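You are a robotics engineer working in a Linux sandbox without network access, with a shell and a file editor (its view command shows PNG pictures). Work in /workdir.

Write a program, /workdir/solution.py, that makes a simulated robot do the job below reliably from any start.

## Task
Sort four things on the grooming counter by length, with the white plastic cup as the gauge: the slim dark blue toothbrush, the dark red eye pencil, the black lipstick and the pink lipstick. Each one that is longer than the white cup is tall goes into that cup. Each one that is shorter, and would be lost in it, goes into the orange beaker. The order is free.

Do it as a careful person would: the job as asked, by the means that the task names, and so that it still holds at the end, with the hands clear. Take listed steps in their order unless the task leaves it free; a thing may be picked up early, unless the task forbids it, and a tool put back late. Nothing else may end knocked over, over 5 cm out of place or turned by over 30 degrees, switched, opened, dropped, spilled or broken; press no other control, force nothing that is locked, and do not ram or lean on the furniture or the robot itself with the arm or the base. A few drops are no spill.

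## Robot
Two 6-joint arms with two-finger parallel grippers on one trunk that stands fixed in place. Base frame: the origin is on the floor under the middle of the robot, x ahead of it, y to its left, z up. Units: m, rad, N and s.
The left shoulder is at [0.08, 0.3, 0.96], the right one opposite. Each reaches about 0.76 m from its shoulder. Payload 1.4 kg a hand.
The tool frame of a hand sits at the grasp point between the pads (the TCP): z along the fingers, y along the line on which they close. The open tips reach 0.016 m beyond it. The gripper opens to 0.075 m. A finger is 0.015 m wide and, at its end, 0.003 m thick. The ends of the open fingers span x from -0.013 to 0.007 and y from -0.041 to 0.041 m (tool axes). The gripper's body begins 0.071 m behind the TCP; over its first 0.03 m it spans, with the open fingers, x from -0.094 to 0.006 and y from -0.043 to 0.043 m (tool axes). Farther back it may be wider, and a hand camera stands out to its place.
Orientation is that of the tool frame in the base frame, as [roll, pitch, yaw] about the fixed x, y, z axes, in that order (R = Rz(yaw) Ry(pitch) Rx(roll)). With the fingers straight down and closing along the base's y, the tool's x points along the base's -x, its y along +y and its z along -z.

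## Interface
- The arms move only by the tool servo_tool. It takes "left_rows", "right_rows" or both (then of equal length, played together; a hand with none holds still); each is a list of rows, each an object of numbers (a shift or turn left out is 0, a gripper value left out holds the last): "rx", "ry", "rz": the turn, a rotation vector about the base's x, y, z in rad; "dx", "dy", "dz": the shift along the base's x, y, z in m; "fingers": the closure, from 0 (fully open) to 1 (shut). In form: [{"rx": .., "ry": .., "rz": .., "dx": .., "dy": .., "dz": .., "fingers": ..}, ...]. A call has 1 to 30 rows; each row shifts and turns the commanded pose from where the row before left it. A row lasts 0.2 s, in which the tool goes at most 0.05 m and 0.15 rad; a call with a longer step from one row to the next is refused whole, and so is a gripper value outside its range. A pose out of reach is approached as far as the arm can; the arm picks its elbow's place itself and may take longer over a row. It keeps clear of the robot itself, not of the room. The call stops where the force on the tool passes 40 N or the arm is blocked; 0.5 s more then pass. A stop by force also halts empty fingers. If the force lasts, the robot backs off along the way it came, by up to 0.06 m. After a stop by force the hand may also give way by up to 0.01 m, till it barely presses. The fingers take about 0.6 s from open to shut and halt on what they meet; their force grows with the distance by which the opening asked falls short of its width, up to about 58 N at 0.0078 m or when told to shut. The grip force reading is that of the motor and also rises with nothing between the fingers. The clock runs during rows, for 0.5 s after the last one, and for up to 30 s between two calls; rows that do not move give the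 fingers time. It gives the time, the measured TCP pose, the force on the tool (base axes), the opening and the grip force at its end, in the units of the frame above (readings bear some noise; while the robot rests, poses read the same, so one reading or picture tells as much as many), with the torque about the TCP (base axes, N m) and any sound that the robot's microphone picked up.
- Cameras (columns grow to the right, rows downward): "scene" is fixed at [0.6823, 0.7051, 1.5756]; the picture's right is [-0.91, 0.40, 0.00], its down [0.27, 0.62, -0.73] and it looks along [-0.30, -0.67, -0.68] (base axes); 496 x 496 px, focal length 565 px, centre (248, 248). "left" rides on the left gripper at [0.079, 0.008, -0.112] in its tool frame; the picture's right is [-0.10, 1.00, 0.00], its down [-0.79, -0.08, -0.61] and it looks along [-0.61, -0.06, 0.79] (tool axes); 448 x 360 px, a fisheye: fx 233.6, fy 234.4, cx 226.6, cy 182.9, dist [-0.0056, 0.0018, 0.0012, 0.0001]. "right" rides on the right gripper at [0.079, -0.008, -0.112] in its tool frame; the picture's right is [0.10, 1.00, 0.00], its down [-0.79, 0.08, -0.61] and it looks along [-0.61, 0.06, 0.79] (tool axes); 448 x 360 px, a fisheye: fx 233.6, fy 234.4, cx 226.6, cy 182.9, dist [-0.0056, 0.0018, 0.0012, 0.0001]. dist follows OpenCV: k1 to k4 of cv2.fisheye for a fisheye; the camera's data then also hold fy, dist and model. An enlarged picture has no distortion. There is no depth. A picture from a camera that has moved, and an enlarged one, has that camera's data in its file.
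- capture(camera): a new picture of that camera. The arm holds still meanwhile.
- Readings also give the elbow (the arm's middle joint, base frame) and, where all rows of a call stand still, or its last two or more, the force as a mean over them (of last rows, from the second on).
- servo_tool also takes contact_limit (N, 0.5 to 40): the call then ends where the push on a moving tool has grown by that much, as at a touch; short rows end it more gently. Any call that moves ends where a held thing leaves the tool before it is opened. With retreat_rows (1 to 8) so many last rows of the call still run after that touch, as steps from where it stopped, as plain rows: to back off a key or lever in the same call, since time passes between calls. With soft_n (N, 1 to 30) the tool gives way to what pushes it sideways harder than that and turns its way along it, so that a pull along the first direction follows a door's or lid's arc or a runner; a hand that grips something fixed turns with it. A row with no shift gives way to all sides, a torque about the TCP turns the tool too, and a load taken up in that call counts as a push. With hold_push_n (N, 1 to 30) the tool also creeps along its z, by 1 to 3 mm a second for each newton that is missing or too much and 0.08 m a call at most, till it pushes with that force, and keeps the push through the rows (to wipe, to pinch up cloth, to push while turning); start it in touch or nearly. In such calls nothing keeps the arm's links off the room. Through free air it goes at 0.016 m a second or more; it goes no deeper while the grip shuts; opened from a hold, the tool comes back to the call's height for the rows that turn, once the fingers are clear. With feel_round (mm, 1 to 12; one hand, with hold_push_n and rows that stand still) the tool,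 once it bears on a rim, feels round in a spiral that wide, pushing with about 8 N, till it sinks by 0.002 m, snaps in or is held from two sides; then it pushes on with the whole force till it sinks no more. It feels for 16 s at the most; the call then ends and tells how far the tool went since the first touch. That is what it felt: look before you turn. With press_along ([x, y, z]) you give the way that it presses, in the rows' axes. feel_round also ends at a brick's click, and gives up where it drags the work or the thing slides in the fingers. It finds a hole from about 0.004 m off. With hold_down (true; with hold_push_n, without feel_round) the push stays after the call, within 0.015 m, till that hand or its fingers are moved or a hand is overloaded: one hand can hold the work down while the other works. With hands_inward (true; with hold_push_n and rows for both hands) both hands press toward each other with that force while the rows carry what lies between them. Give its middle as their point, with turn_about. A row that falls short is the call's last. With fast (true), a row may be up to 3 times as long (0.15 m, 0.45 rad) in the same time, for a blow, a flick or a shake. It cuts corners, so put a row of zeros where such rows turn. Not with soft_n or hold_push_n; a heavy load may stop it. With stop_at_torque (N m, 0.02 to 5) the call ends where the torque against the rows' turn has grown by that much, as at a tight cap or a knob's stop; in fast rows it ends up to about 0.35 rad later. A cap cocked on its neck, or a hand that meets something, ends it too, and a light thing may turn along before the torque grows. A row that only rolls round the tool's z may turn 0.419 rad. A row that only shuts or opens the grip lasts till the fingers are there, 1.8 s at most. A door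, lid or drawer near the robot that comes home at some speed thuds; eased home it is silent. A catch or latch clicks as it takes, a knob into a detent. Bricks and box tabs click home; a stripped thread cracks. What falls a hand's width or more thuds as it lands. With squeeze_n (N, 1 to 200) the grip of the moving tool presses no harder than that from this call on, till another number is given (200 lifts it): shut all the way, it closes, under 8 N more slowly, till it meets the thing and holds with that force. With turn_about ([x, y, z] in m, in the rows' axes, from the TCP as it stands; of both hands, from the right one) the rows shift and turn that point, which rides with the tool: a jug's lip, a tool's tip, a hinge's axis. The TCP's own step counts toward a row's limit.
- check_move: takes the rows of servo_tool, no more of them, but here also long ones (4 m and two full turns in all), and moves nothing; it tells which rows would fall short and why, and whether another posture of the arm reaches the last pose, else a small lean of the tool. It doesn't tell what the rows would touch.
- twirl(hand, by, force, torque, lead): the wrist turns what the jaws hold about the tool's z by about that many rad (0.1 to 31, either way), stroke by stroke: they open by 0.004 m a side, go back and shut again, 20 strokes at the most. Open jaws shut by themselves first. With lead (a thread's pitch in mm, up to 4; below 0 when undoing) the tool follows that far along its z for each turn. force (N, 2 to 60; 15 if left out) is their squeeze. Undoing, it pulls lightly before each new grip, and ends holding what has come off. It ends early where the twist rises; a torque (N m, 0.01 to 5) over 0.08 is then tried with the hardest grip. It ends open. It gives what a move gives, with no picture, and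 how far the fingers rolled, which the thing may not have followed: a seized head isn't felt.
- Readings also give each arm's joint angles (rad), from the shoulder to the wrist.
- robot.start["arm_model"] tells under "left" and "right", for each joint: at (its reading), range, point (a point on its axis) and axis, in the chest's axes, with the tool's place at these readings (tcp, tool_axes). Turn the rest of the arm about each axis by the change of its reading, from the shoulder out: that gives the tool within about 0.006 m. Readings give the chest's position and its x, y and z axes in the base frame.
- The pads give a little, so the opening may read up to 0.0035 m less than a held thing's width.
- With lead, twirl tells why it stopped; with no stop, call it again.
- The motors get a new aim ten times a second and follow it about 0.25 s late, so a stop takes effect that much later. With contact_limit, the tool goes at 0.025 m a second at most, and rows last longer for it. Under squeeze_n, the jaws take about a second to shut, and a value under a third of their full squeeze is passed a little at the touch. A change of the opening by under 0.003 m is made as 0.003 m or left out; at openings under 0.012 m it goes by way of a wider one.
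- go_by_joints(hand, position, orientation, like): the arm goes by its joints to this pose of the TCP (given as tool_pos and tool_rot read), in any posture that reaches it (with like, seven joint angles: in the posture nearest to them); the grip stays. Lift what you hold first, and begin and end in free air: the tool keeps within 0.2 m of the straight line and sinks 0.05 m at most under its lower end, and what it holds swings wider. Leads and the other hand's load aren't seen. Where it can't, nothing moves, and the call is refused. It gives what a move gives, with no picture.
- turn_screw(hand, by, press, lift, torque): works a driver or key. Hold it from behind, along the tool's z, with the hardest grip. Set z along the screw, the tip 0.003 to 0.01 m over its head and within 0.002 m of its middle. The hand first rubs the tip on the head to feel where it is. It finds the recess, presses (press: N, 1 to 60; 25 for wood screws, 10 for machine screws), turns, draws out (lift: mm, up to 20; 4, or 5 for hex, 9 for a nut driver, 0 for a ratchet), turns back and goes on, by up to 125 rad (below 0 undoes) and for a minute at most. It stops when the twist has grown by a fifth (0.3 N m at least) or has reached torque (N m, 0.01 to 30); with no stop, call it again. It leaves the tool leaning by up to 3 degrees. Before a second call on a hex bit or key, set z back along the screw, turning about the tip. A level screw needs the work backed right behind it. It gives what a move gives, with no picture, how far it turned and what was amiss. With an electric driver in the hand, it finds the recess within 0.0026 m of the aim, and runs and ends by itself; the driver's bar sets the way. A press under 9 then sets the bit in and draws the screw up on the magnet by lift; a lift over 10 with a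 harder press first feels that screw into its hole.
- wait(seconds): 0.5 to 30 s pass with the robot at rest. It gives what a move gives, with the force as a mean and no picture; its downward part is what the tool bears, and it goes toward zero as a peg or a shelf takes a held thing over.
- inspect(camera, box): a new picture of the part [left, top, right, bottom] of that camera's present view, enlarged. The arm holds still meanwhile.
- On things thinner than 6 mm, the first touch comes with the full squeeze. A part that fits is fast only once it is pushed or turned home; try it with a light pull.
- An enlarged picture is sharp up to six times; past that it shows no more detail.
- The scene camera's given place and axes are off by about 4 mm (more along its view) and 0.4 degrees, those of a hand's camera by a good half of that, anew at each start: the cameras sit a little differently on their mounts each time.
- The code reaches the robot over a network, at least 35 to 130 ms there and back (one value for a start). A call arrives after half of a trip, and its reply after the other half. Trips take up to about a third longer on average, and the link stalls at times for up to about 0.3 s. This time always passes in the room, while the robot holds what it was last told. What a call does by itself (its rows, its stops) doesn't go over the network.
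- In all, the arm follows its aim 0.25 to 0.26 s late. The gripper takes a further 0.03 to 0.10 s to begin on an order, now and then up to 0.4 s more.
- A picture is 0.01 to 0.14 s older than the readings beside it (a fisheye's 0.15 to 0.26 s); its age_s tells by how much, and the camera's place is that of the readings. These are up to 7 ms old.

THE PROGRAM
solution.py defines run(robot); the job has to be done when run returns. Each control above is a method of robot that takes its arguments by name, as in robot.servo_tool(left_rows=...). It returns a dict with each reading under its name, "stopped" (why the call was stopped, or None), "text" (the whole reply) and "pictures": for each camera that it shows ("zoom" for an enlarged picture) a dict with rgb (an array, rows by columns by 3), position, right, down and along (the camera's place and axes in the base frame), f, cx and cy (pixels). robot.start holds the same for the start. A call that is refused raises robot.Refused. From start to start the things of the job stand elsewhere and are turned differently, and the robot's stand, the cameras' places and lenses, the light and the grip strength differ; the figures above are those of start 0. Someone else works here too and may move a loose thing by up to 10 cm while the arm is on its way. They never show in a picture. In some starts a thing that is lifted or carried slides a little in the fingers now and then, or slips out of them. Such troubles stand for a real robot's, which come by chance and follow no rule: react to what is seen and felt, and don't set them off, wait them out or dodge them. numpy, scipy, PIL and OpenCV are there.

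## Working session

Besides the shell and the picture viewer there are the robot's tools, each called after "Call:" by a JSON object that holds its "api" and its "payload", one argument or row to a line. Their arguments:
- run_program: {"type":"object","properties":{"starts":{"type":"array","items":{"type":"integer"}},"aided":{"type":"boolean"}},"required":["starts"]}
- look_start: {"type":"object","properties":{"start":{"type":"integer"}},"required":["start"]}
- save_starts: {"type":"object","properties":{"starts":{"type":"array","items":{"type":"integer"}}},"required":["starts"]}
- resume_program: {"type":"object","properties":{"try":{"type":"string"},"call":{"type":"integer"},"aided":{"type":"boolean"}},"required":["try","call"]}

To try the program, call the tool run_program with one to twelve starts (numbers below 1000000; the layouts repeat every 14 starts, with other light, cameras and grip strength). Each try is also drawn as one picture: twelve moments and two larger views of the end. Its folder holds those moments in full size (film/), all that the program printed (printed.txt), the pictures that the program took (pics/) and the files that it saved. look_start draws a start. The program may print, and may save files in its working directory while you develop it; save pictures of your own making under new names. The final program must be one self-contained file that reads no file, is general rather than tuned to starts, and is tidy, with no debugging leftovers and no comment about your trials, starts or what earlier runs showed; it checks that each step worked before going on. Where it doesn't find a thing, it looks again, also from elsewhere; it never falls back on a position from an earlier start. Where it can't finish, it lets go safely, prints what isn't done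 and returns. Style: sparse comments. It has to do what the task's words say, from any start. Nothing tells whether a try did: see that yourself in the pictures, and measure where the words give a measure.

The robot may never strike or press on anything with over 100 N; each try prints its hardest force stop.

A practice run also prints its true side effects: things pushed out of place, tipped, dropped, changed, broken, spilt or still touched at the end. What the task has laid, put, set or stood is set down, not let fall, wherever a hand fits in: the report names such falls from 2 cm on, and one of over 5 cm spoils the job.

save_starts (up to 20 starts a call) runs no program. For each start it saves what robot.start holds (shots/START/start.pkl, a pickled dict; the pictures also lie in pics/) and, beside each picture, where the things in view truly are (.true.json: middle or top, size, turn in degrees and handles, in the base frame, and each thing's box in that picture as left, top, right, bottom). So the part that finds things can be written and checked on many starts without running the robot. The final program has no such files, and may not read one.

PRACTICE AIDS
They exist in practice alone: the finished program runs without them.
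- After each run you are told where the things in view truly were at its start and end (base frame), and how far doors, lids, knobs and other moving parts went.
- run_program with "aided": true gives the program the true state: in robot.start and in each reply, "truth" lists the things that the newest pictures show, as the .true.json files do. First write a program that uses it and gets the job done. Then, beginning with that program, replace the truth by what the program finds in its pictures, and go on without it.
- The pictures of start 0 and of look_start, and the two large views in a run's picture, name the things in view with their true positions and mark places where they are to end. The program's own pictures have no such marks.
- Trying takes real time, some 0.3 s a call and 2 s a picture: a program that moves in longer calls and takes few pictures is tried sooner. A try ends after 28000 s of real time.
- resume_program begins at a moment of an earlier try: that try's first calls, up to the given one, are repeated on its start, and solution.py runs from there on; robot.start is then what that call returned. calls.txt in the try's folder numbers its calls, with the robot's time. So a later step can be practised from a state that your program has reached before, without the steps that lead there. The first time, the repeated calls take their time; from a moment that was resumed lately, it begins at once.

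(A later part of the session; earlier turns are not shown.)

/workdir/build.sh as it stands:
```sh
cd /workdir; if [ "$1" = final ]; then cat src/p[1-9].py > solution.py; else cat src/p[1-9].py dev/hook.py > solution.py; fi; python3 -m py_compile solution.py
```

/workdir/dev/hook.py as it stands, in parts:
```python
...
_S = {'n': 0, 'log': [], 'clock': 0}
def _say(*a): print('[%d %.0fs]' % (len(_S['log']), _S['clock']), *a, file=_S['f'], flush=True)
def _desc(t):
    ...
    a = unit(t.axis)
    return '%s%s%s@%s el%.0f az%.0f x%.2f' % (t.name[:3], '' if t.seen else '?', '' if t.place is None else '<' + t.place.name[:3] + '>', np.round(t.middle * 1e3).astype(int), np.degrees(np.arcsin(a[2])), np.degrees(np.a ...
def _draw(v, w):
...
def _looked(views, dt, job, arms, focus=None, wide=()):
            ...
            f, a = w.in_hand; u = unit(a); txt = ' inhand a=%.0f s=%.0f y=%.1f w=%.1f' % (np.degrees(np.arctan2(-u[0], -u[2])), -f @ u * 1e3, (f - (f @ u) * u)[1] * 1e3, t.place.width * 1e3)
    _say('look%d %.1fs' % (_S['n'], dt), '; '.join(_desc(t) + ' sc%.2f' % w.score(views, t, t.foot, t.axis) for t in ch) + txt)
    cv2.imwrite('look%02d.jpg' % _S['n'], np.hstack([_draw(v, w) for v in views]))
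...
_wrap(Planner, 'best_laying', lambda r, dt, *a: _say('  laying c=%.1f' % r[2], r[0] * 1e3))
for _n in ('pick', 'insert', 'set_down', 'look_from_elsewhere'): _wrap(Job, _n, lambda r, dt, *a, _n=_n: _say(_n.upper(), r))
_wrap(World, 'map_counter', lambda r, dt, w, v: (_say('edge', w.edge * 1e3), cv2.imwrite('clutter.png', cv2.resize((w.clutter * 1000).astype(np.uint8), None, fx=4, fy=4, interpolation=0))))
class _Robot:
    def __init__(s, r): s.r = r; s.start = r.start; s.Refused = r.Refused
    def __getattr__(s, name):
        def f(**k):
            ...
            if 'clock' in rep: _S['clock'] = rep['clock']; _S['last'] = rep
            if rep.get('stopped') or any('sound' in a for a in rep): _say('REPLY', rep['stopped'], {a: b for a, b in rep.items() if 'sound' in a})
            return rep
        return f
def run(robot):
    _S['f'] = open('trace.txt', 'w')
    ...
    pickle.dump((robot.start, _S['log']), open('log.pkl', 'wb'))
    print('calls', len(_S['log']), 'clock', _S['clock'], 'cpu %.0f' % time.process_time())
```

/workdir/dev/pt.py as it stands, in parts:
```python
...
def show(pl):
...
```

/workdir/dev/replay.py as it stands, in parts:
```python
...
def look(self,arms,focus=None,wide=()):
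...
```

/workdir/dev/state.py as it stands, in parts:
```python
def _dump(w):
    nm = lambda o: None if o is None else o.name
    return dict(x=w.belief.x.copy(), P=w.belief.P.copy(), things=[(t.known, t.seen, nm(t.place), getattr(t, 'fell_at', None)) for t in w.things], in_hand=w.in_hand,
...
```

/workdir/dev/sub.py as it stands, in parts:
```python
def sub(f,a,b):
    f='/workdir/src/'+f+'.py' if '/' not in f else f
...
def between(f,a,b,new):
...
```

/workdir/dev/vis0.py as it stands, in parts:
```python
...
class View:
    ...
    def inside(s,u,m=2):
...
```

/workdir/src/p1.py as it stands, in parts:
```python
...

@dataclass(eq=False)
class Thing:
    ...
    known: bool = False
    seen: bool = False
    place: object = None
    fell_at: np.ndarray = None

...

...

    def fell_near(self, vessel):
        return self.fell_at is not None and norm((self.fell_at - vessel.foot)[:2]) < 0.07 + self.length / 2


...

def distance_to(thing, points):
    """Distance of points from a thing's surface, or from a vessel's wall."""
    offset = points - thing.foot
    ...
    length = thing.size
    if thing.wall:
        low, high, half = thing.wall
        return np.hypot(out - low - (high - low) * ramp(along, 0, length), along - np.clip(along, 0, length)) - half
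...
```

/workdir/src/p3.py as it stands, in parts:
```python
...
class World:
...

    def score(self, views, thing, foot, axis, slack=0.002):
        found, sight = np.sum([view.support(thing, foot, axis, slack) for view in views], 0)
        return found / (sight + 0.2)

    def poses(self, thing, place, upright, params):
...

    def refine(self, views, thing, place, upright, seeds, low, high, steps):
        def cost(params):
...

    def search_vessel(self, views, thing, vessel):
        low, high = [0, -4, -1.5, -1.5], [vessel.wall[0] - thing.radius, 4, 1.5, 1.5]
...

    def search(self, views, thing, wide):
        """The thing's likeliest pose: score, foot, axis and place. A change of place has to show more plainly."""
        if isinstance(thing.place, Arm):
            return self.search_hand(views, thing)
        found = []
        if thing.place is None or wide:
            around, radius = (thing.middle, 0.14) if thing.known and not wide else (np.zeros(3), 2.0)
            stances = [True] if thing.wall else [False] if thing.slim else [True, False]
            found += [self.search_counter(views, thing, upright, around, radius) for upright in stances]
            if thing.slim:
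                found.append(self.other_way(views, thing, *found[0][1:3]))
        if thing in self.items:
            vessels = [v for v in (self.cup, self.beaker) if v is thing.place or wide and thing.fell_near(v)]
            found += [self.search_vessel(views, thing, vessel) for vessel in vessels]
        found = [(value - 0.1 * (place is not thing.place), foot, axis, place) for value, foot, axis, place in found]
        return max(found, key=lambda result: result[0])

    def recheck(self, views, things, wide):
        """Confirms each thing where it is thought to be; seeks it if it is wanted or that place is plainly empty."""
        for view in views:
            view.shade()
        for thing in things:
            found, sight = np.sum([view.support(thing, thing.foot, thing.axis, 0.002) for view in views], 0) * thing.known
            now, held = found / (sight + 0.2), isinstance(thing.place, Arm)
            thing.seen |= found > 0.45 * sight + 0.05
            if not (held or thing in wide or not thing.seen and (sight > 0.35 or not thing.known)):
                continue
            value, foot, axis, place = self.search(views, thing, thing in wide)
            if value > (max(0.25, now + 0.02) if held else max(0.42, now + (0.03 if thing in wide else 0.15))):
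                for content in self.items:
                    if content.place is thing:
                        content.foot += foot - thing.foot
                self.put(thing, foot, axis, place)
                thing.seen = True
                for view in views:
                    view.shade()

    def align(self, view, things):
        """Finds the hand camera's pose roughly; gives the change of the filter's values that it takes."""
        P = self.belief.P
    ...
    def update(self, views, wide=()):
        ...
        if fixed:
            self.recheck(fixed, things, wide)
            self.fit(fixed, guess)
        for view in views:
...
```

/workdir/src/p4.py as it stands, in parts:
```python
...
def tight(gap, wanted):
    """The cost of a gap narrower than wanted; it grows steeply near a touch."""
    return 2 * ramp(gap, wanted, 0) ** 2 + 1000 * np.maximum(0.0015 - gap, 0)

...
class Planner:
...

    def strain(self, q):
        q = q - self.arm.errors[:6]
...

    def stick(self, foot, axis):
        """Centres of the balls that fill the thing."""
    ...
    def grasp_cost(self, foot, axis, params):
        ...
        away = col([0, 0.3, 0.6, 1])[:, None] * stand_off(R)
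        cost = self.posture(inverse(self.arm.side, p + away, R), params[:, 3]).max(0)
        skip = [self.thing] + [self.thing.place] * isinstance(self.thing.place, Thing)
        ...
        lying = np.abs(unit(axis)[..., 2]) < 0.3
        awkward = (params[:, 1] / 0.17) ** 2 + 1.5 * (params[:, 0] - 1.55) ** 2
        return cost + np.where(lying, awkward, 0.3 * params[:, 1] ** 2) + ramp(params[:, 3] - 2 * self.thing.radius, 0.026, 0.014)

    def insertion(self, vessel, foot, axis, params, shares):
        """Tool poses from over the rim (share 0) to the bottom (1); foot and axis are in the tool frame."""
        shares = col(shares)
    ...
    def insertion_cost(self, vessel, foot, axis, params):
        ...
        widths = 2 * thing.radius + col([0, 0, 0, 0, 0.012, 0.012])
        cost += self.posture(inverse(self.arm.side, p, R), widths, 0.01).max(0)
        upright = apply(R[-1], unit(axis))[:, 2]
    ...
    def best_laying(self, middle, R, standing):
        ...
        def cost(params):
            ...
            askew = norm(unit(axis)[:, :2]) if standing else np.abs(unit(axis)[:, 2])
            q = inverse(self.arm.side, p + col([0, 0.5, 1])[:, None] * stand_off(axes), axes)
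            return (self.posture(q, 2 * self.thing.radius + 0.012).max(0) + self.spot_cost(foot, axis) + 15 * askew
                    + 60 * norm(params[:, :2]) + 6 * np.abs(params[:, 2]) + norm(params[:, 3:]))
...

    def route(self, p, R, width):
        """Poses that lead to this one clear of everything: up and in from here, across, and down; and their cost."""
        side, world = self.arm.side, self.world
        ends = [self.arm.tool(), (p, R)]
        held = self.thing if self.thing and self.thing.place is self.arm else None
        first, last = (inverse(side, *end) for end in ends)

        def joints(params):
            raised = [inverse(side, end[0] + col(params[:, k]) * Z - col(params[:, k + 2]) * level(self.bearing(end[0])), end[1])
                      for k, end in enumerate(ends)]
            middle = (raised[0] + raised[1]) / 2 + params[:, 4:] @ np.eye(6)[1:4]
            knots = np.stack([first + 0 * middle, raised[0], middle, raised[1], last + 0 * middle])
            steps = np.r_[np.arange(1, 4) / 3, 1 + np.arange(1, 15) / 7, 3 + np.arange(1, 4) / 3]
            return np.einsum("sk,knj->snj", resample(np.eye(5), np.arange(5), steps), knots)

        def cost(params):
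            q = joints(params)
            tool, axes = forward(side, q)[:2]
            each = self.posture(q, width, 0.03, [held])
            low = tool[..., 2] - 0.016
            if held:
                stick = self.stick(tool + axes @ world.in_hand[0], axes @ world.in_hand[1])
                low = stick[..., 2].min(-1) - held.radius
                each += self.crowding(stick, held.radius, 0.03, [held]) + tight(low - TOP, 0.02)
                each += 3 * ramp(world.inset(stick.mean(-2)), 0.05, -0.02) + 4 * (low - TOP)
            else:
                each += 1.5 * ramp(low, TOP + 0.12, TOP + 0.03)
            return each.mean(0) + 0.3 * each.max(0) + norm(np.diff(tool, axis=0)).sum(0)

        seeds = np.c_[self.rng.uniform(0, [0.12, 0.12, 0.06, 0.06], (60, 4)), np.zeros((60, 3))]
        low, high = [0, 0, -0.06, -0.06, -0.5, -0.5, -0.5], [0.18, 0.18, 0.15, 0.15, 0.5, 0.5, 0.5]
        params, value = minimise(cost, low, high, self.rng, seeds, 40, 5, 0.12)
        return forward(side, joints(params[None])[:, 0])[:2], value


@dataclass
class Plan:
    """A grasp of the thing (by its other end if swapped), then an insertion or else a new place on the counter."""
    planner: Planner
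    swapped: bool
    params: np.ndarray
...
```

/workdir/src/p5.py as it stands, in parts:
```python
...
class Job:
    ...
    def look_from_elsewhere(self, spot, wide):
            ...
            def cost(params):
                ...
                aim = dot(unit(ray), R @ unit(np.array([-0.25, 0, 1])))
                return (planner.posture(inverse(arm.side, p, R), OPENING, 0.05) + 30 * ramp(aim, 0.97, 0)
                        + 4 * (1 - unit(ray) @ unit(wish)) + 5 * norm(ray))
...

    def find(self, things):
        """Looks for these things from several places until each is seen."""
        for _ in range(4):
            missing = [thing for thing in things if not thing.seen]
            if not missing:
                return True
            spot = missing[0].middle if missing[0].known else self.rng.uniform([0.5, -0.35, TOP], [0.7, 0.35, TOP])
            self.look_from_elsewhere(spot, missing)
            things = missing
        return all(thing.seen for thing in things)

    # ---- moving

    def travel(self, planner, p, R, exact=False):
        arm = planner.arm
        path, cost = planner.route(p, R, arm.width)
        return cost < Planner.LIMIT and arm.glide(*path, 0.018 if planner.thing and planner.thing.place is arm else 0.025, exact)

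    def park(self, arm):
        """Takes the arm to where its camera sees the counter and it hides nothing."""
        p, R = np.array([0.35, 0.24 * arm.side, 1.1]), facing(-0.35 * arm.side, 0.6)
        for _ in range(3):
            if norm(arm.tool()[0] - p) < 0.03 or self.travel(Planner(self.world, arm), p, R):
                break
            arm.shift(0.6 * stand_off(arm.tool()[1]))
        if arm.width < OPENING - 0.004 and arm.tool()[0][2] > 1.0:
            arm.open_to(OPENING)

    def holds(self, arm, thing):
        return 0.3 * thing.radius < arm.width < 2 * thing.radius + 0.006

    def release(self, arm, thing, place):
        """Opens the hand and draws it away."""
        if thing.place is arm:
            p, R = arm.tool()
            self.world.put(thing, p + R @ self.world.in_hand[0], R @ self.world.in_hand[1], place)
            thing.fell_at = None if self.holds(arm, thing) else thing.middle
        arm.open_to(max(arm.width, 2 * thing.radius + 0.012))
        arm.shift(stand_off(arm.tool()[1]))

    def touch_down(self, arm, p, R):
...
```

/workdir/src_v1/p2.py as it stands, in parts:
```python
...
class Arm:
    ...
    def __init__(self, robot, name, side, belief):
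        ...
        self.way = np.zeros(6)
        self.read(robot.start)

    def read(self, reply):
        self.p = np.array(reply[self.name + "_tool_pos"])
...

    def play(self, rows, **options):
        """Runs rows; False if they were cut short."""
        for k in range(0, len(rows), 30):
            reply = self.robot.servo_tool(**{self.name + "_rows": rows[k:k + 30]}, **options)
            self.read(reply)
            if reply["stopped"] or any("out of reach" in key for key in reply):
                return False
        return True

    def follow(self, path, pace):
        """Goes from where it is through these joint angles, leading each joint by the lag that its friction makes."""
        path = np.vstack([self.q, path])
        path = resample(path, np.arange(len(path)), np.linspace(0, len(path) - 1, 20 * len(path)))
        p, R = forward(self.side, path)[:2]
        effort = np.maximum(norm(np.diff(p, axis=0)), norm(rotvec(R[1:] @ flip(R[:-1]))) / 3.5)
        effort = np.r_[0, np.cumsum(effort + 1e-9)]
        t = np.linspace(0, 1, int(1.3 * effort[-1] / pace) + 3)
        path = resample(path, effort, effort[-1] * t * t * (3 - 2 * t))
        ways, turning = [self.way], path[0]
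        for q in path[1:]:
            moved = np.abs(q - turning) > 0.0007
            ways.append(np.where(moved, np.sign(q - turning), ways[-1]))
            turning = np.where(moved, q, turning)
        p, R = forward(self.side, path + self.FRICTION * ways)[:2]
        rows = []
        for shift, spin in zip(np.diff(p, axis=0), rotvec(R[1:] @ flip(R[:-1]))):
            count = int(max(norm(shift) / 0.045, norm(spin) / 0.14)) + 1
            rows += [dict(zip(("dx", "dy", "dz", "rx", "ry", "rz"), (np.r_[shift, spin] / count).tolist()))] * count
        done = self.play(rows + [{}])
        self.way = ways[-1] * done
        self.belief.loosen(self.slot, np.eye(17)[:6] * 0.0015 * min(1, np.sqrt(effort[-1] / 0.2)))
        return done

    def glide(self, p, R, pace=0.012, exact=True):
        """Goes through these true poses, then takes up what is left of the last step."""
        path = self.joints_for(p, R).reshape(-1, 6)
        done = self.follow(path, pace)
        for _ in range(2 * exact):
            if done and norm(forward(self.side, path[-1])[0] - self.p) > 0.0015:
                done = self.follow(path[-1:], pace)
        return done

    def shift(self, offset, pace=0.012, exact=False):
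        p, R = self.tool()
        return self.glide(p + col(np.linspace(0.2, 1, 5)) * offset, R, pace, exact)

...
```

```bash
cd /workdir && cat > /tmp/e2.py <<'E'
import sys; sys.path.insert(0,'/workdir/dev')
from sub import *
# ---------------- p1
sub('p1','''    seen: bool = False
''','''    seen: bool = False
    gone: bool = False
''')
sub('p1','''    def fell_near(self''','''    def contains(self, point):
        height = (point - self.foot)[..., 2]
        return (height < self.size) & (norm((point - self.foot)[..., :2]) < np.interp(height, [0, self.size], self.wall[:2]))

    def fell_near(self''')
sub('p1','''def distance_to(thing, points):
    """Distance of points from a thing's surface, or from a vessel's wall."""''','''def distance_to(thing, points, solid=False):
    """Distance of points from a thing's surface, or from a vessel's wall unless that is taken as solid."""''')
sub('p1','''    if thing.wall:
        low, high, half = thing.wall''','''    if thing.wall and not solid:
        low, high, half = thing.wall''')
# ---------------- p2: servo
sub('p2','''        self.read(robot.start)
''','''        self.read(robot.start)
        self.aim = self.p, self.R
''')
between('p2','    def play(self','    def shift(self','''    def play(self, rows, **options):
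        """Runs rows; False if they were cut short."""
        for k in range(0, len(rows), 30):
            reply = self.robot.servo_tool(**{self.name + "_rows": rows[k:k + 30]}, **options)
            self.read(reply)
            if reply["stopped"] or any("out of reach" in key for key in reply):
                self.aim, self.way = (self.p, self.R), np.zeros(6)
                return False
        return True

    def follow(self, path, pace, relative=False):
        """Goes from where it is through these joint angles, leading each joint by the lag that its friction makes."""
        path = np.vstack([self.q, np.clip(path, JOINT_LOW + 0.03, JOINT_HIGH - 0.03)])
        path = resample(path, np.arange(len(path)), np.linspace(0, len(path) - 1, 20 * len(path)))
        p, R = forward(self.side, path)[:2]
        effort = np.maximum(norm(np.diff(p, axis=0)), norm(rotvec(R[1:] @ flip(R[:-1]))) / 3.5)
        effort = np.r_[0, np.cumsum(effort + 1e-9)]
        t = np.linspace(0, 1, int(1.3 * effort[-1] / pace) + 3)
        path = resample(path, effort, effort[-1] * t * t * (3 - 2 * t))
        ways, turning = [self.way], path[0]
        for q in path[1:]:
            moved = np.abs(q - turning) > 0.0007
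            ways.append(np.where(moved, np.sign(q - turning), ways[-1]))
            turning = np.where(moved, q, turning)
        p, R = forward(self.side, path + self.FRICTION * ways)[:2]
        p += 0.0012 * Z
        if relative:
            p += self.aim[0] - p[0]
        p[0], R[0] = self.aim
        rows = []
        for shift, spin in zip(np.diff(p, axis=0), rotvec(R[1:] @ flip(R[:-1]))):
            count = int(max(norm(shift) / 0.045, norm(spin) / 0.14)) + 1
            rows += [dict(zip(("dx", "dy", "dz", "rx", "ry", "rz"), (np.r_[shift, spin] / count).tolist()))] * count
        self.aim, self.way = (p[-1], R[-1]), ways[-1]
        self.belief.loosen(self.slot, np.eye(17)[:6] * 0.0015 * min(1, np.sqrt(effort[-1] / 0.2)))
        return self.play(rows + [{}])

    def glide(self, p, R, pace=0.012, within=0.01):
        """Goes through these true poses, then corrects a miss of the last one by more than within."""
        path = self.joints_for(p, R).reshape(-1, 6)
        done = self.follow(path, pace)
        for _ in range(2):
            if done and norm(forward(self.side, path[-1])[0] - self.p) > within:
                done = self.follow(path[-1:], pace, relative=True)
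        return done

''')
sub('p2','''    def shift(self, offset, pace=0.012, exact=False):
        p, R = self.tool()
        return self.glide(p + col(np.linspace(0.2, 1, 5)) * offset, R, pace, exact)''','''    def shift(self, offset, pace=0.012):
        p, R = self.tool()
        return self.glide(p + col(np.linspace(0.2, 1, 5)) * offset, R, pace, np.inf)''')
# ---------------- p3
sub('p3','''    def score(self, views, thing, foot, axis, slack=0.002):
        found, sight = np.sum([view.support(thing, foot, axis, slack) for view in views], 0)
        return found / (sight + 0.2)
''','''    def score(self, views, thing, foot, axis, place=None):
        """The share of the outline that fits; a small thing that may be anywhere needs more of it in sight."""
        found, sight = np.sum([view.support(thing, foot, axis, 0.002) for view in views], 0)
        return found / (sight + (0.2 if thing.wall or place else 0.5))
''')
between('p3','    def refine(self','    def search_vessel(','''    def oddness(self, thing, place, foot, axis):
        """How unlikely poses are, whatever the pictures show."""
        middle = foot + axis * thing.length / 2
        stick = foot[:, None] + axis[:, None] * col(np.linspace(0.03, 0.97, 8) * thing.length)
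        if isinstance(place, Arm):
            return 0
        if place is not None:
            return (30 * np.maximum(0.7 * thing.radius - distance_to(place, stick).min(1), 0)
                    + 0.1 * ramp(norm(middle - thing.middle), 0.003, 0.015) * (not thing.slim))
        reach = np.min([norm((middle - root(arm.side))[:, :2]) for arm in self.arms], 0)
        value = 0.3 * ramp(reach, 0.72, 0.85) + 0.15 * (self.ground(middle) > 0) + (self.inset(middle) < -0.01)
        for vessel in (self.cup, self.beaker):
            if vessel.seen and not thing.wall:
                value += vessel.contains(stick).any(1)
        if thing.fell_at is not None:
            value += 0.2 * ramp(norm((middle - thing.fell_at)[:, :2]), 0.15, 0.5)
        if thing in self.origin:
            elsewhere = norm(middle - self.origin[thing]) > 0.6 * thing.length
            value += elsewhere * np.maximum(self.score(self.survey, thing, foot, axis) - 0.2, 0)
        return value

    def refine(self, views, thing, place, upright, seeds, low, high, steps):
        def cost(params):
            foot, axis = self.poses(thing, place, upright, params)
            return self.oddness(thing, place, foot, axis) - self.score(views, thing, foot, axis, place)

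        params, value = minimise(cost, low, high, self.rng, seeds, 250, 5, np.array(steps) / np.subtract(high, low))
        foot, axis = self.poses(thing, place, upright, params[None])
        return -value, foot[0], axis[0], place

''')
between('p3','    def search(self, views, thing, wide):','    def align(','''    def search(self, views, thing, wide):
        """The thing's likeliest pose: score, foot, axis and place. A change of place has to show more plainly."""
        if isinstance(thing.place, Arm):
            return self.search_hand(views, thing)
        found = []
        if thing.place is None or wide:
            anywhere = not thing.known or wide and thing.place is None
            around, radius = (np.zeros(3), 2.0) if anywhere else (thing.middle, 0.14)
            stances = [True] if thing.wall else [False] if thing.slim else [True, False]
            found += [self.search_counter(views, thing, upright, around, radius) for upright in stances]
            if thing.slim:
                found.append(self.other_way(views, thing, *found[0][1:3]))
        for vessel in (self.cup, self.beaker):
            if vessel is thing.place or wide and thing.fell_near(vessel):
                value, *pose = self.search_vessel(views, thing, vessel)
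                found.append((value + 0.15 * (vessel is thing.place), *pose))
        return max(found, key=lambda result: result[0])

    def recheck(self, views, things, wide):
        """Confirms each thing where it is thought to be; seeks it if it is wanted or that place is plainly empty."""
        for view in views:
            view.shade()
        for thing in things:
            found, sight = np.sum([view.support(thing, thing.foot, thing.axis, 0.002) for view in views], 0) * thing.known
            now, held = self.score(views, thing, thing.foot, thing.axis, thing.place) * thing.known, isinstance(thing.place, Arm)
            thing.seen |= found > 0.45 * sight + 0.05
            if held or thing in wide or not thing.seen and (sight > 0.35 or not thing.known):
                value, foot, axis, place = self.search(views, thing, thing in wide)
                if value > (max(0.25, now + 0.02) if held else max(0.42, now + (0.03 if thing in wide else 0.12))):
                    for content in self.items:
                        if content.place is thing:
                            content.foot += foot - thing.foot
                    self.put(thing, foot, axis, place)
                    thing.seen = True
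                    for view in views:
                        view.shade()
            thing.gone = not thing.seen and found < 0.25 * sight - 0.1

''')
sub('p3','''            self.recheck(fixed, things, wide)
''','''            self.recheck(fixed, [t for t in things if not (t.known and t in wide)], wide)
''')
# ---------------- p4
sub('p4','''    return 2 * ramp(gap, wanted, 0) ** 2 + 1000 * np.maximum(0.0015 - gap, 0)''','''    return 2 * ramp(gap, wanted, 0) ** 2 + 3000 * np.maximum(0.0015 - gap, 0)''')
between('p4','    def strain(self','    def stick(','''    def strain(self, p, R):
        """The cost of joints near their ends, and of an arm so stretched that it follows poorly."""
        q = self.arm.joints_for(p, R)
        margin = np.minimum(q - JOINT_LOW, JOINT_HIGH - q)
        return (1.5 * ramp(margin, 0.3, 0) ** 2 + 150 * np.maximum(0.05 - margin, 0)).sum(-1) + 4 * ramp(q[..., 2], 0.85, 0.45) ** 2

    def crowding(self, centres, radii, wanted, skip, solid=False):
        """The cost of balls coming near the things and the clutter; the last but one axis runs over the balls."""
        low = centres[..., 2] - radii - TOP
        ground = self.world.ground(centres)
        cost = np.minimum(tight(np.where(ground > 0, low - ground, 1).min(-1), wanted), 5)
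        near = low.reshape(-1, low.shape[-1]).min(0) < 0.22
        centres, radii = centres[..., near, :], np.broadcast_to(radii, near.shape)[near]
        for thing in self.world.things:
            if thing.known and thing not in skip and near.any():
                gap = (distance_to(thing, centres, solid) - radii).min(-1)
                cost = cost + (np.minimum(tight(gap, wanted / 2), 6) if thing.place and not solid else tight(gap, wanted))
        return cost

    def posture(self, p, R, width, wanted=0.012, skip=None, solid=False):
        centres = arm_balls(self.arm.side, inverse(self.arm.side, p, R), width)
        floor = (centres[..., 2] - RADII - TOP)[..., BEHIND_TIPS].min(-1)
        apart = (norm(centres[..., -20:, None, :] - self.other.balls()[-28::3]) - col(RADII[-20:])).min((-1, -2)) - 0.06
        return (self.strain(p, R) + tight(floor, wanted) + tight(apart, 0.04)
                + self.crowding(centres, RADII, wanted, [self.thing] if skip is None else skip, solid))

''')
sub('p4','''self.posture(inverse(self.arm.side, p + away, R), params[:, 3]).max(0)''','''self.posture(p + away, R, params[:, 3]).max(0)''')
sub('p4','''        awkward = (params[:, 1] / 0.17) ** 2 + 1.5 * (params[:, 0] - 1.55) ** 2
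''','''        awkward = (params[:, 1] / 0.17) ** 2 + 1.5 * (params[:, 0] - 1.55) ** 2
        # A finger beyond the counter's edge has to be the higher one, or it catches there.
        overhangs = ramp(self.world.inset(p) - np.abs(R[:, 0, 1]) * params[:, 3] / 2, 0.012, 0.004)
        awkward += 6 * overhangs * ramp(R[:, 0, 1] * R[:, 2, 1] + 0.05 * R[:, 0, 1] ** 2, 0, 0.1)
''')
sub('p4','''self.posture(inverse(self.arm.side, p, R), widths, 0.01).max(0)''','''self.posture(p, R, widths, 0.01).max(0)''')
sub('p4','''            q = inverse(self.arm.side, p + col([0, 0.5, 1])[:, None] * stand_off(axes), axes)
            return (self.posture(q, 2 * self.thing.radius + 0.012).max(0) + self.spot_cost(foot, axis) + 15 * askew''','''            way_out = p + col([0, 0.5, 1])[:, None] * stand_off(axes)
            return (self.posture(way_out, axes, 2 * self.thing.radius + 0.012).max(0) + self.spot_cost(foot, axis) + 15 * askew''')
between('p4','    def route(self','@dataclass','''    def route(self, p, R, width):
        """Poses that lead to this one clear of everything: up from here, across, and down; and their cost."""
        side, world = self.arm.side, self.world
        held = self.thing if self.thing and self.thing.place is self.arm else None
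        here, axes = self.arm.tool()
        ends = [(here + 0.012 * Z * bool(held), axes), (p, R)]
        first, last = (inverse(side, *end) for end in ends)
        steps = np.r_[np.arange(5) / 5, 1 + np.arange(20) / 10, 3 + np.arange(5) / 4]
        blend = resample(np.eye(5), np.arange(5), steps)

        def raised(end, up, back, tilt):
            outward = level(self.bearing(end[0]))
            return inverse(side, end[0] + col(up) * Z - col(back) * outward, about(np.cross(outward, Z), tilt) @ end[1])

        def poses(params):
            start, finish = raised(ends[0], *params.T[:3]), raised(ends[1], *params.T[3:6])
            middle = (start + finish) / 2 + params[:, 6:] @ np.eye(6)[:4]
            knots = np.stack([first + 0 * middle, start, middle, finish, last + 0 * middle])
            return forward(side, np.einsum("sk,knj->snj", blend, knots))[:2]

        def costs(params):
            """How tight the way is, and how long and risky: a carried thing is best kept low and over the counter."""
            tool, axes = poses(params)
            each = self.posture(tool, axes, width, 0.03, [held], True)
            travel = norm(np.diff(tool, axis=0)) + 0.1 * norm(axes[1:, ..., 2] - axes[:-1, ..., 2])
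            if held:
                stick = self.stick(tool + axes @ world.in_hand[0], axes @ world.in_hand[1])
                height = stick[..., 2].min(-1) - held.radius - TOP
                each += self.crowding(stick, held.radius, 0.03, [held], True) + tight(height, 0.025)
                risk = 20 * ramp(world.inset(stick.mean(-2)) - 0.25 * height, 0.05, -0.04) + 15 * height
            else:
                risk = 8 * ramp(tool[..., 2] - TOP, 0.14, 0.04)
            unavoidable = np.maximum(each[0] * col(ramp(steps, 1, 0)), each[-1] * col(ramp(steps, 3, 4)))
            each = np.maximum(each - unavoidable, 0)
            return each.mean(0) + 0.7 * each.max(0), (travel * (1 + risk[1:])).sum(0)

        low = np.array([0, -0.08, -0.1, 0, -0.06, -0.1, -0.3, -0.5, -0.5, -0.5])
        high = np.array([0.18, 0.15, 0.6, 0.18, 0.15, 0.6, 0.3, 0.5, 0.5, 0.5])
        seeds = self.rng.uniform(low, high, (90, 10)) * np.r_[0.7, 0.5, 0.5, 0.7, 0.5, 0.5, [0.1] * 4]
        params = minimise(lambda params: sum(costs(params)), low, high, self.rng, seeds, 40, 7, 0.14)[0][None]
        return [part[:, 0] for part in poses(params)], costs(params)[0][0]


''')
# ---------------- p5
sub('p5','planner.posture(inverse(arm.side, p, R), OPENING, 0.05)','planner.posture(p, R, OPENING, 0.05)')
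between('p5','    def find(self','def run(','''    def find(self, things):
        """Looks for these things from several places until each is seen; one that is not counts as lost."""
        missing = [thing for thing in things if not thing.seen]
        for _ in range(4):
            if missing:
                spot = missing[0].middle if missing[0].known else self.rng.uniform([0.5, -0.35, TOP], [0.7, 0.35, TOP])
                self.look_from_elsewhere(spot, missing)
                missing = [thing for thing in missing if not thing.seen]
        for thing in missing:
            thing.known = thing.place is not None
        return not missing

    def undisturbed(self, arms, focus):
        """Looks again; True if nothing has been moved meanwhile."""
        standing = {thing: thing.middle for thing in self.world.things if thing.known and thing.place is None}
        views = self.look(arms, focus)
        return views if all(norm(thing.middle - was) < 0.015 for thing, was in standing.items()) else None

    # ---- moving

    def travel(self, planner, p, R):
        arm = planner.arm
        path, cost = planner.route(p, R, arm.width)
        if cost > Planner.GOOD:
            path, cost = min((path, cost), planner.route(p, R, arm.width), key=lambda route: route[1])
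        return cost < Planner.LIMIT and arm.glide(*path, 0.02 if planner.thing and planner.thing.place is arm else 0.025)

    def park(self, arm):
        """Takes the arm to where its camera sees the counter and it hides nothing."""
        p, R = np.array([0.35, 0.24 * arm.side, 1.1]), facing(-0.35 * arm.side, 0.6)
        for _ in range(4):
            if norm(arm.tool()[0] - p) < 0.03 or self.travel(Planner(self.world, arm), p, R):
                break
            arm.shift(0.5 * stand_off(arm.tool()[1]))
        if arm.width < OPENING - 0.004 and arm.tool()[0][2] > 1.0:
            arm.open_to(OPENING)

    def holds(self, arm, thing):
        return 0.3 * thing.radius < arm.width < 2 * thing.radius + 0.006

    def release(self, arm, thing):
        """Opens the hand and draws it away; notes where the thing is left, or where it fell."""
        world = self.world
        if thing.place is arm:
            p, R = arm.tool()
            foot, axis = p + R @ world.in_hand[0], R @ world.in_hand[1]
            lower = foot + axis * thing.length * (axis[2] < 0)
            world.put(thing, foot, axis, next((v for v in (world.cup, world.beaker) if v.contains(lower)), None))
            thing.fell_at = None if self.holds(arm, thing) else thing.middle
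        arm.open_to(max(arm.width, 2 * thing.radius + 0.012))
        arm.shift(stand_off(arm.tool()[1]))

    def touch_down(self, arm, p, R):
        """Lowers the tool to a pose that should just touch the counter, and on until it does."""
        for depth in (0.0035, 0.007):
            if not arm.glide(p - depth * Z, R, 0.004, np.inf):
                return False
            if arm.tool()[0][2] > p[2] - depth + 0.002:
                break
        return True

    # ---- the steps

    def pick(self, plan):
        """True if the thing is gripped, False if that failed, None if the plan no longer fits what is seen."""
        planner, world = plan.planner, self.world
        arm, thing, grasp = planner.arm, planner.thing, plan.params[:4]
        p, R = planner.grasp(*plan.pose(), grasp)
        if not self.travel(planner, p + stand_off(R), R):
            return False
        for shares in ([0.75, 0.45], [0.2, 0]):
            views = self.undisturbed([arm], thing.middle)
            if not views:
                arm.glide(p + stand_off(R), R)
                return None
            if world.score(views[-1:], thing, thing.foot, thing.axis) < 0.2:
                return False
            p, R = planner.grasp(*plan.pose(), grasp)
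            if shares[-1]:
                arm.open_to(grasp[3])
            if not arm.glide(p + 0.008 * Z * thing.lies + col(shares) * stand_off(R), R, 0.008, 0.004):
                return False
        if thing.lies and not self.touch_down(arm, p, R):
            return False
        arm.shut()
        for _ in range(2):
            if thing.lies and arm.width > 2 * thing.radius + 0.006:
                arm.open_to(grasp[3])
                arm.shift(0.002 * Z)
                arm.shut()
        if self.holds(arm, thing):
            world.hold(thing, arm)
        return thing.place is arm

    def lower(self, arm, thing, vessel, p, R):
        """Follows an insertion down, looking on the way; backs out again if the thing does not arrive inside."""
        for k, until in ((0, 4), (4, len(p))):
            went = arm.glide(p[k:until], R[k:until], 0.008, 0.005)
            if not self.holds(arm, thing):
                return False
            spot = vessel.middle
            self.look([arm], spot + 0.04 * Z)
            if not went or vessel.gone or norm(vessel.middle - spot) > 0.012:
                break
        else:
            if vessel.contains(min(thing.foot, thing.foot + thing.axis * thing.length, key=lambda end: end[2]) + 0.04 * Z):
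                return True
        arm.glide(p[until - 2::-1], R[until - 2::-1], 0.008, 0.006)
        return False

    def insert(self, plan, vessel):
        planner, world = plan.planner, self.world
        arm, thing, params = planner.arm, planner.thing, plan.params[4:]
        for attempt in range(8):
            foot, axis = planner.reversed(*world.in_hand) if plan.swapped else world.in_hand
            params, cost = planner.best_insertion(vessel, foot, axis, params)
            if cost > Planner.GOOD:
                params, cost = min((params, cost), planner.best_insertion(vessel, foot, axis), key=lambda r: r[1])
            if cost > Planner.LIMIT:
                return False
            p, R = (part[:, 0] for part in planner.insertion(vessel, foot, axis, params[None], np.linspace(0, 1, 11)))
            here = arm.tool()
            there = norm(p[0] - here[0]) < 0.02 and norm(rotvec(R[0] @ here[1].T)) < 0.25
            if attempt and vessel.seen and there:
                if self.lower(arm, thing, vessel, p, R):
                    self.release(arm, thing)
                    return True
            elif not self.travel(planner, p[0], R[0]):
                return False
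            if not self.holds(arm, thing):
                return False
            self.look(world.arms, (vessel.middle + arm.tool()[0]) / 2)
        return False

    def set_down(self, planner, middle, R, standing):
        """Sets the held thing on a free place of the counter, as near as may be to this one."""
        arm, thing = planner.arm, planner.thing
        for attempt in range(5):
            p, axes, _ = planner.best_laying(middle, R, standing)
            away = 0.5 * stand_off(axes)
            here = arm.tool()
            if attempt and norm(p + away - here[0]) < 0.025 and norm(rotvec(axes @ here[1].T)) < 0.35:
                arm.glide(p + col([0.8, 0.4, 0]) * away + 0.008 * Z, axes, 0.008, 0.006)
                if not self.holds(arm, thing):
                    return False
                arm.glide(p, axes, 0.004, np.inf)
                self.release(arm, thing)
                return True
            if not self.travel(planner, p + away, axes) and self.holds(arm, thing):
                arm.shift(0.03 * Z)
            if not self.holds(arm, thing):
                return False
            self.look([arm], arm.tool()[0])
        return False

    def sort(self, thing):
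        """One attempt to move the thing on toward its vessel."""
        world, vessel = self.world, self.vessel_for(thing)
        plan = choose_plan(world, thing, vessel, self.relays[thing] < 3)
        if plan.cost > Planner.LIMIT:
            self.tries[thing] += 2
            return
        planner, arm = plan.planner, plan.planner.arm
        self.park(planner.other)
        back = thing.middle, planner.grasp(*plan.pose(), plan.params[:4])[1], not thing.lies
        held = self.pick(plan)
        if held is None:
            return
        if plan.direct:
            done = held and self.insert(plan, vessel)
        else:
            done = held and self.set_down(planner, plan.params[4:6] @ [X, Y], about(Z, plan.params[6]) @ back[1], False)
            self.relays[thing] += done
        if not done:
            self.tries[thing] += 1
            if not (thing.place is arm and self.holds(arm, thing) and self.set_down(planner, *back)):
                self.release(arm, thing)
        self.park(arm)
        self.look(world.arms, thing.middle, [thing])
        self.find([thing, vessel])

    def work(self):
        world = self.world
        for arm in world.arms:
            arm.shift(0.08 * Z - 0.02 * X, 0.025)
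            self.park(arm)
        world.map_counter(self.look(world.arms, wide=world.things))
        self.find(world.things)
        for _ in range(30):
            ready = [thing for thing in self.undone() if thing.known and self.vessel_for(thing).known and self.tries[thing] < 6]
            if not ready:
                break
            self.sort(min(ready, key=lambda thing: (self.tries[thing] // 3, round(thing.length, 2))))

    def finish(self):
        for arm in self.world.arms:
            self.park(arm)
        for thing in self.undone():
            print(f"Not done: the {thing.name} is not in the {self.vessel_for(thing).name}.")


''')
h='/workdir/dev/hook.py'
sub(h,"w.score(views, t, t.foot, t.axis)","w.score(views, t, t.foot, t.axis, t.place)")
sub(h,"'set_down', 'look_from","'set_down', 'lower', 'look_from")
sub(h,"'' if t.seen else '?',","'' if t.seen else '!' if t.gone else '?',")
sub(h,"any('sound' in a for a in rep): _say('REPLY', rep['stopped'], {a: b for a, b in rep.items() if 'sound' in a})","rep.get('heard') or any('of reach' in a for a in rep): _say('REPLY', str(rep['stopped'])[:70], rep.get('heard'), [b for a, b in rep.items() if 'of reach' in a])")
sub(h,"class _Robot:",open('/workdir/dev/state.py').read()+'''_look = Job.look
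def _looking(job, arms, focus=None, wide=()):
    b, i = _dump(job.world), len(_S['log']); r = _look(job, arms, focus, wide)
    _S.setdefault('states', []).append(dict(before=b, after=_dump(job.world), calls=(i, len(_S['log'])), wide=[t.name for t in wide])); return r
Job.look = _looking
class _Robot:''')
sub(h,"    print('calls'","    pickle.dump(_S.get('states'), open('states.pkl', 'wb'))\n    print('calls'")
E
python3 /tmp/e2.py && sh build.sh && echo ok; cat dev/pt.py
```

```text
ok
import sys,pickle,time,glob;sys.path.insert(0,'dev')
exec(''.join(open(f).read() for f in sorted(glob.glob('src/p[1234].py'))))
import vis0,truth
np.set_printoptions(precision=2,suppress=True,linewidth=200)
KEY=dict(zip(['cup','beaker','pink','black','pencil','brush'],range(6)))
class R0: pass
def world(s):
    r=R0();r.start=pickle.load(open(f'shots/{s}/start.pkl','rb'));w=World(r);T=vis0.things(truth.truth(s))
    for k,i in KEY.items():
        if k in T: w.put(w.things[i],*T[k])
    for a in w.arms:
        a.errors[:]=0;a.p,a.R=np.array([.36,.24*a.side,1.1]),facing(-.35*a.side,.6);a.q=inverse(a.side,a.p,a.R)
    w.edge[:]=.46,0
    return w
def show(pl):
    P=pl.params;s=f"{pl.planner.arm.name[0]} {'D' if pl.direct else 'R'}{'s' if pl.swapped else ''} c={pl.cost:.1f} a={np.degrees(P[0]):.0f} spin={np.degrees(P[1]):.0f} s={P[2]*1e3:.0f} "
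    return s+(f"drop={P[6]*1e3:.0f} lean={np.degrees(P[7]):.0f}+{np.degrees(P[12]):.0f}" if pl.direct else f"to={P[4:6]} turn={np.degrees(P[6]):.0f} a2={np.degrees(P[7]):.0f},{np.degrees(P[8]):.0f}")
if __name__=='__main__':
  for s in map(int,sys.argv[1:]):
    w=world(s);out=[];t0=time.process_time()
    for t in w.items:
        if not t.known: continue
        v=w.cup if t.slim else w.beaker
        for n in range(3):
            pl=choose_plan(w,t,v,n<2);out.append(t.name[:3]+' '+show(pl))
            if pl.direct:
                f,a=pl.planner.in_hand(*pl.pose(),pl.params[:4]);p,R=pl.planner.insertion(v,f,a,pl.params[None,4:],[1]);p,R=p[0,0],R[0,0]
                w.put(t,p+R@f,R@a if t.slim else Z,v);break
            f,a=pl.planner.moved(*pl.pose(),pl.params[None,4:7]);f,a=f[0],a[0]
            if pl.swapped: f,a=pl.planner.reversed(f,a)
            w.put(t,f,a)
    print(s,'%.0fs'%(time.process_time()-t0),'\n   '.join(out),flush=True)
```

```bash
cd /workdir && cat > /tmp/e3.py <<'E'
import sys; sys.path.insert(0,'/workdir/dev')
from sub import *
sub('p5','''        arm.glide(p[until - 2::-1], R[until - 2::-1], 0.008, 0.006)
''','''        above = max(1, np.sum(p[:, 2] > arm.tool()[0][2]))
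        arm.glide(p[:above][::-1], R[:above][::-1], 0.008, 0.006)
''')
sub('p3','''        if isinstance(place, Arm):
            return 0
''','''        if isinstance(place, Arm):
            return 0.1 * ramp(norm(foot - thing.foot) + thing.length * norm(axis - thing.axis), 0.005, 0.05)
''')
E
python3 /tmp/e3.py; sh build.sh; export OMP_NUM_THREADS=1 OPENBLAS_NUM_THREADS=1; python3 dev/pt.py 0 1 2 3 4 5 6 > /tmp/o1 & python3 dev/pt.py 7 8 9 10 11 12 13 > /tmp/o2; wait; cat /tmp/o1 /tmp/o2 | sed -E 's/ +/ /g' | awk '/^[0-9]/{printf "\n"} {printf "%s |", $0}' | sed -E 's/ s=[0-9]+//g; s/ a2=[-0-9,]+//g; s/spin=/sp/g; s/drop=/d/g; s/ lean=[-0-9+]+//g; s/turn=/t/g'
```

```text
0 29s pin r D c=1.2 a=48 sp0 d6 | bla r D c=1.9 a=44 sp-17 d5 | eye r Rs c=4.5 a=130 sp-0 to=[0.52 0.12] t0 | eye l D c=2.4 a=85 sp8 d2 | too l Rs c=3.8 a=108 sp-0 to=[0.52 0.03] t-53 | too r R c=2.8 a=62 sp-3 to=[ 0.53 -0.23] t-35 | too r D c=4.8 a=85 sp-3 d5 |
1 11s pin r D c=1.0 a=49 sp-25 d2 | bla r D c=2.2 a=44 sp5 d8 | eye r D c=4.6 a=120 sp3 d17 | too l Rs c=1.2 a=108 sp-2 to=[0.53 0.26] t41 | too l D c=3.4 a=73 sp-0 d2 |
2 14s pin r D c=1.7 a=53 sp-0 d8 | bla r D c=1.9 a=46 sp19 d11 | eye r Rs c=3.1 a=116 sp-1 to=[0.51 0. ] t-10 | eye l D c=2.4 a=65 sp3 d2 | too l Rs c=1.3 a=107 sp-2 to=[0.52 0.21] t87 | too l D c=3.3 a=76 sp1 d2 |
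3 11s pin r D c=3.0 a=63 sp13 d10 | bla r D c=3.6 a=61 sp-1 d19 | eye l D c=5.1 a=68 sp-15 d2 | too l D c=7.2 a=109 sp4 d17 |
4 17s pin r D c=1.3 a=55 sp-8 d2 | bla r D c=2.6 a=51 sp-24 d12 | eye r Rs c=4.8 a=127 sp-1 to=[0.52 0.06] t28 | eye l D c=2.7 a=72 sp1 d2 | too l Rs c=2.8 a=117 sp1 to=[ 0.52 -0.04] t-42 | too r D c=3.5 a=70 sp-4 d2 |
5 9s pin l D c=1.2 a=43 sp9 d5 | bla r D c=2.7 a=50 sp-11 d13 | eye r D c=5.1 a=106 sp-6 d13 | too l Rs c=1.5 a=108 sp2 to=[0.53 0.28] t-39 | too l D c=3.0 a=70 sp0 d2 |
6 12s pin r D c=1.3 a=46 sp6 d5 | bla r D c=3.5 a=44 sp-40 d13 | eye l D c=3.9 a=60 sp-2 d2 | too l Rs c=1.4 a=106 sp2 to=[0.53 0.35] t-73 | too l D c=2.6 a=70 sp-1 d2 |
7 7s pin r D c=0.8 a=48 sp14 d2 | bla r D c=1.5 a=46 sp16 d9 | eye r D c=4.8 a=118 sp3 d16 | too l D c=5.3 a=78 sp3 d2 |
8 12s pin r D c=1.5 a=54 sp-14 d4 | bla r D c=3.4 a=43 sp7 d10 | eye r D c=6.0 a=115 sp2 d20 | too l Rs c=1.5 a=109 sp1 to=[0.53 0.34] t-93 | too l D c=4.7 a=81 sp-1 d2 |
9 6s pin r D c=1.0 a=29 sp-27 d2 | bla r D c=1.3 a=30 sp-11 d3 | eye r D c=4.9 a=103 sp3 d9 | too l D c=4.1 a=61 sp-2 d2 |
10 10s pin r D c=1.2 a=51 sp-8 d6 | bla r D c=3.1 a=54 sp-9 d12 | eye r D c=3.2 a=73 sp2 d2 | too l Rs c=1.5 a=105 sp-2 to=[0.53 0.27] t49 | too l D c=2.8 a=75 sp1 d2 |
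11 10s pin r D c=1.6 a=46 sp7 d8 | bla r D c=2.2 a=47 sp-15 d8 | eye r D c=2.0 a=74 sp0 d2 | too l Rs c=1.4 a=105 sp2 to=[0.53 0.31] t-50 | too l D c=3.3 a=75 sp-0 d2 |
12 20s pin r D c=0.8 a=29 sp-7 d2 | bla r D c=2.2 a=44 sp-3 d12 | eye r Rs c=4.2 a=61 sp-3 to=[0.51 0.03] t-115 | eye l D c=4.2 a=119 sp4 d13 | too l Rs c=1.6 a=105 sp-2 to=[0.53 0.29] t87 | too l D c=3.0 a=78 sp1 d2 |
13 8s pin l D c=1.5 a=52 sp-33 d3 | bla l D c=3.5 a=64 sp-2 d18 | eye r D c=1.9 a=110 sp-3 d3 | too l D c=4.4 a=60 sp-1 d2 |
```

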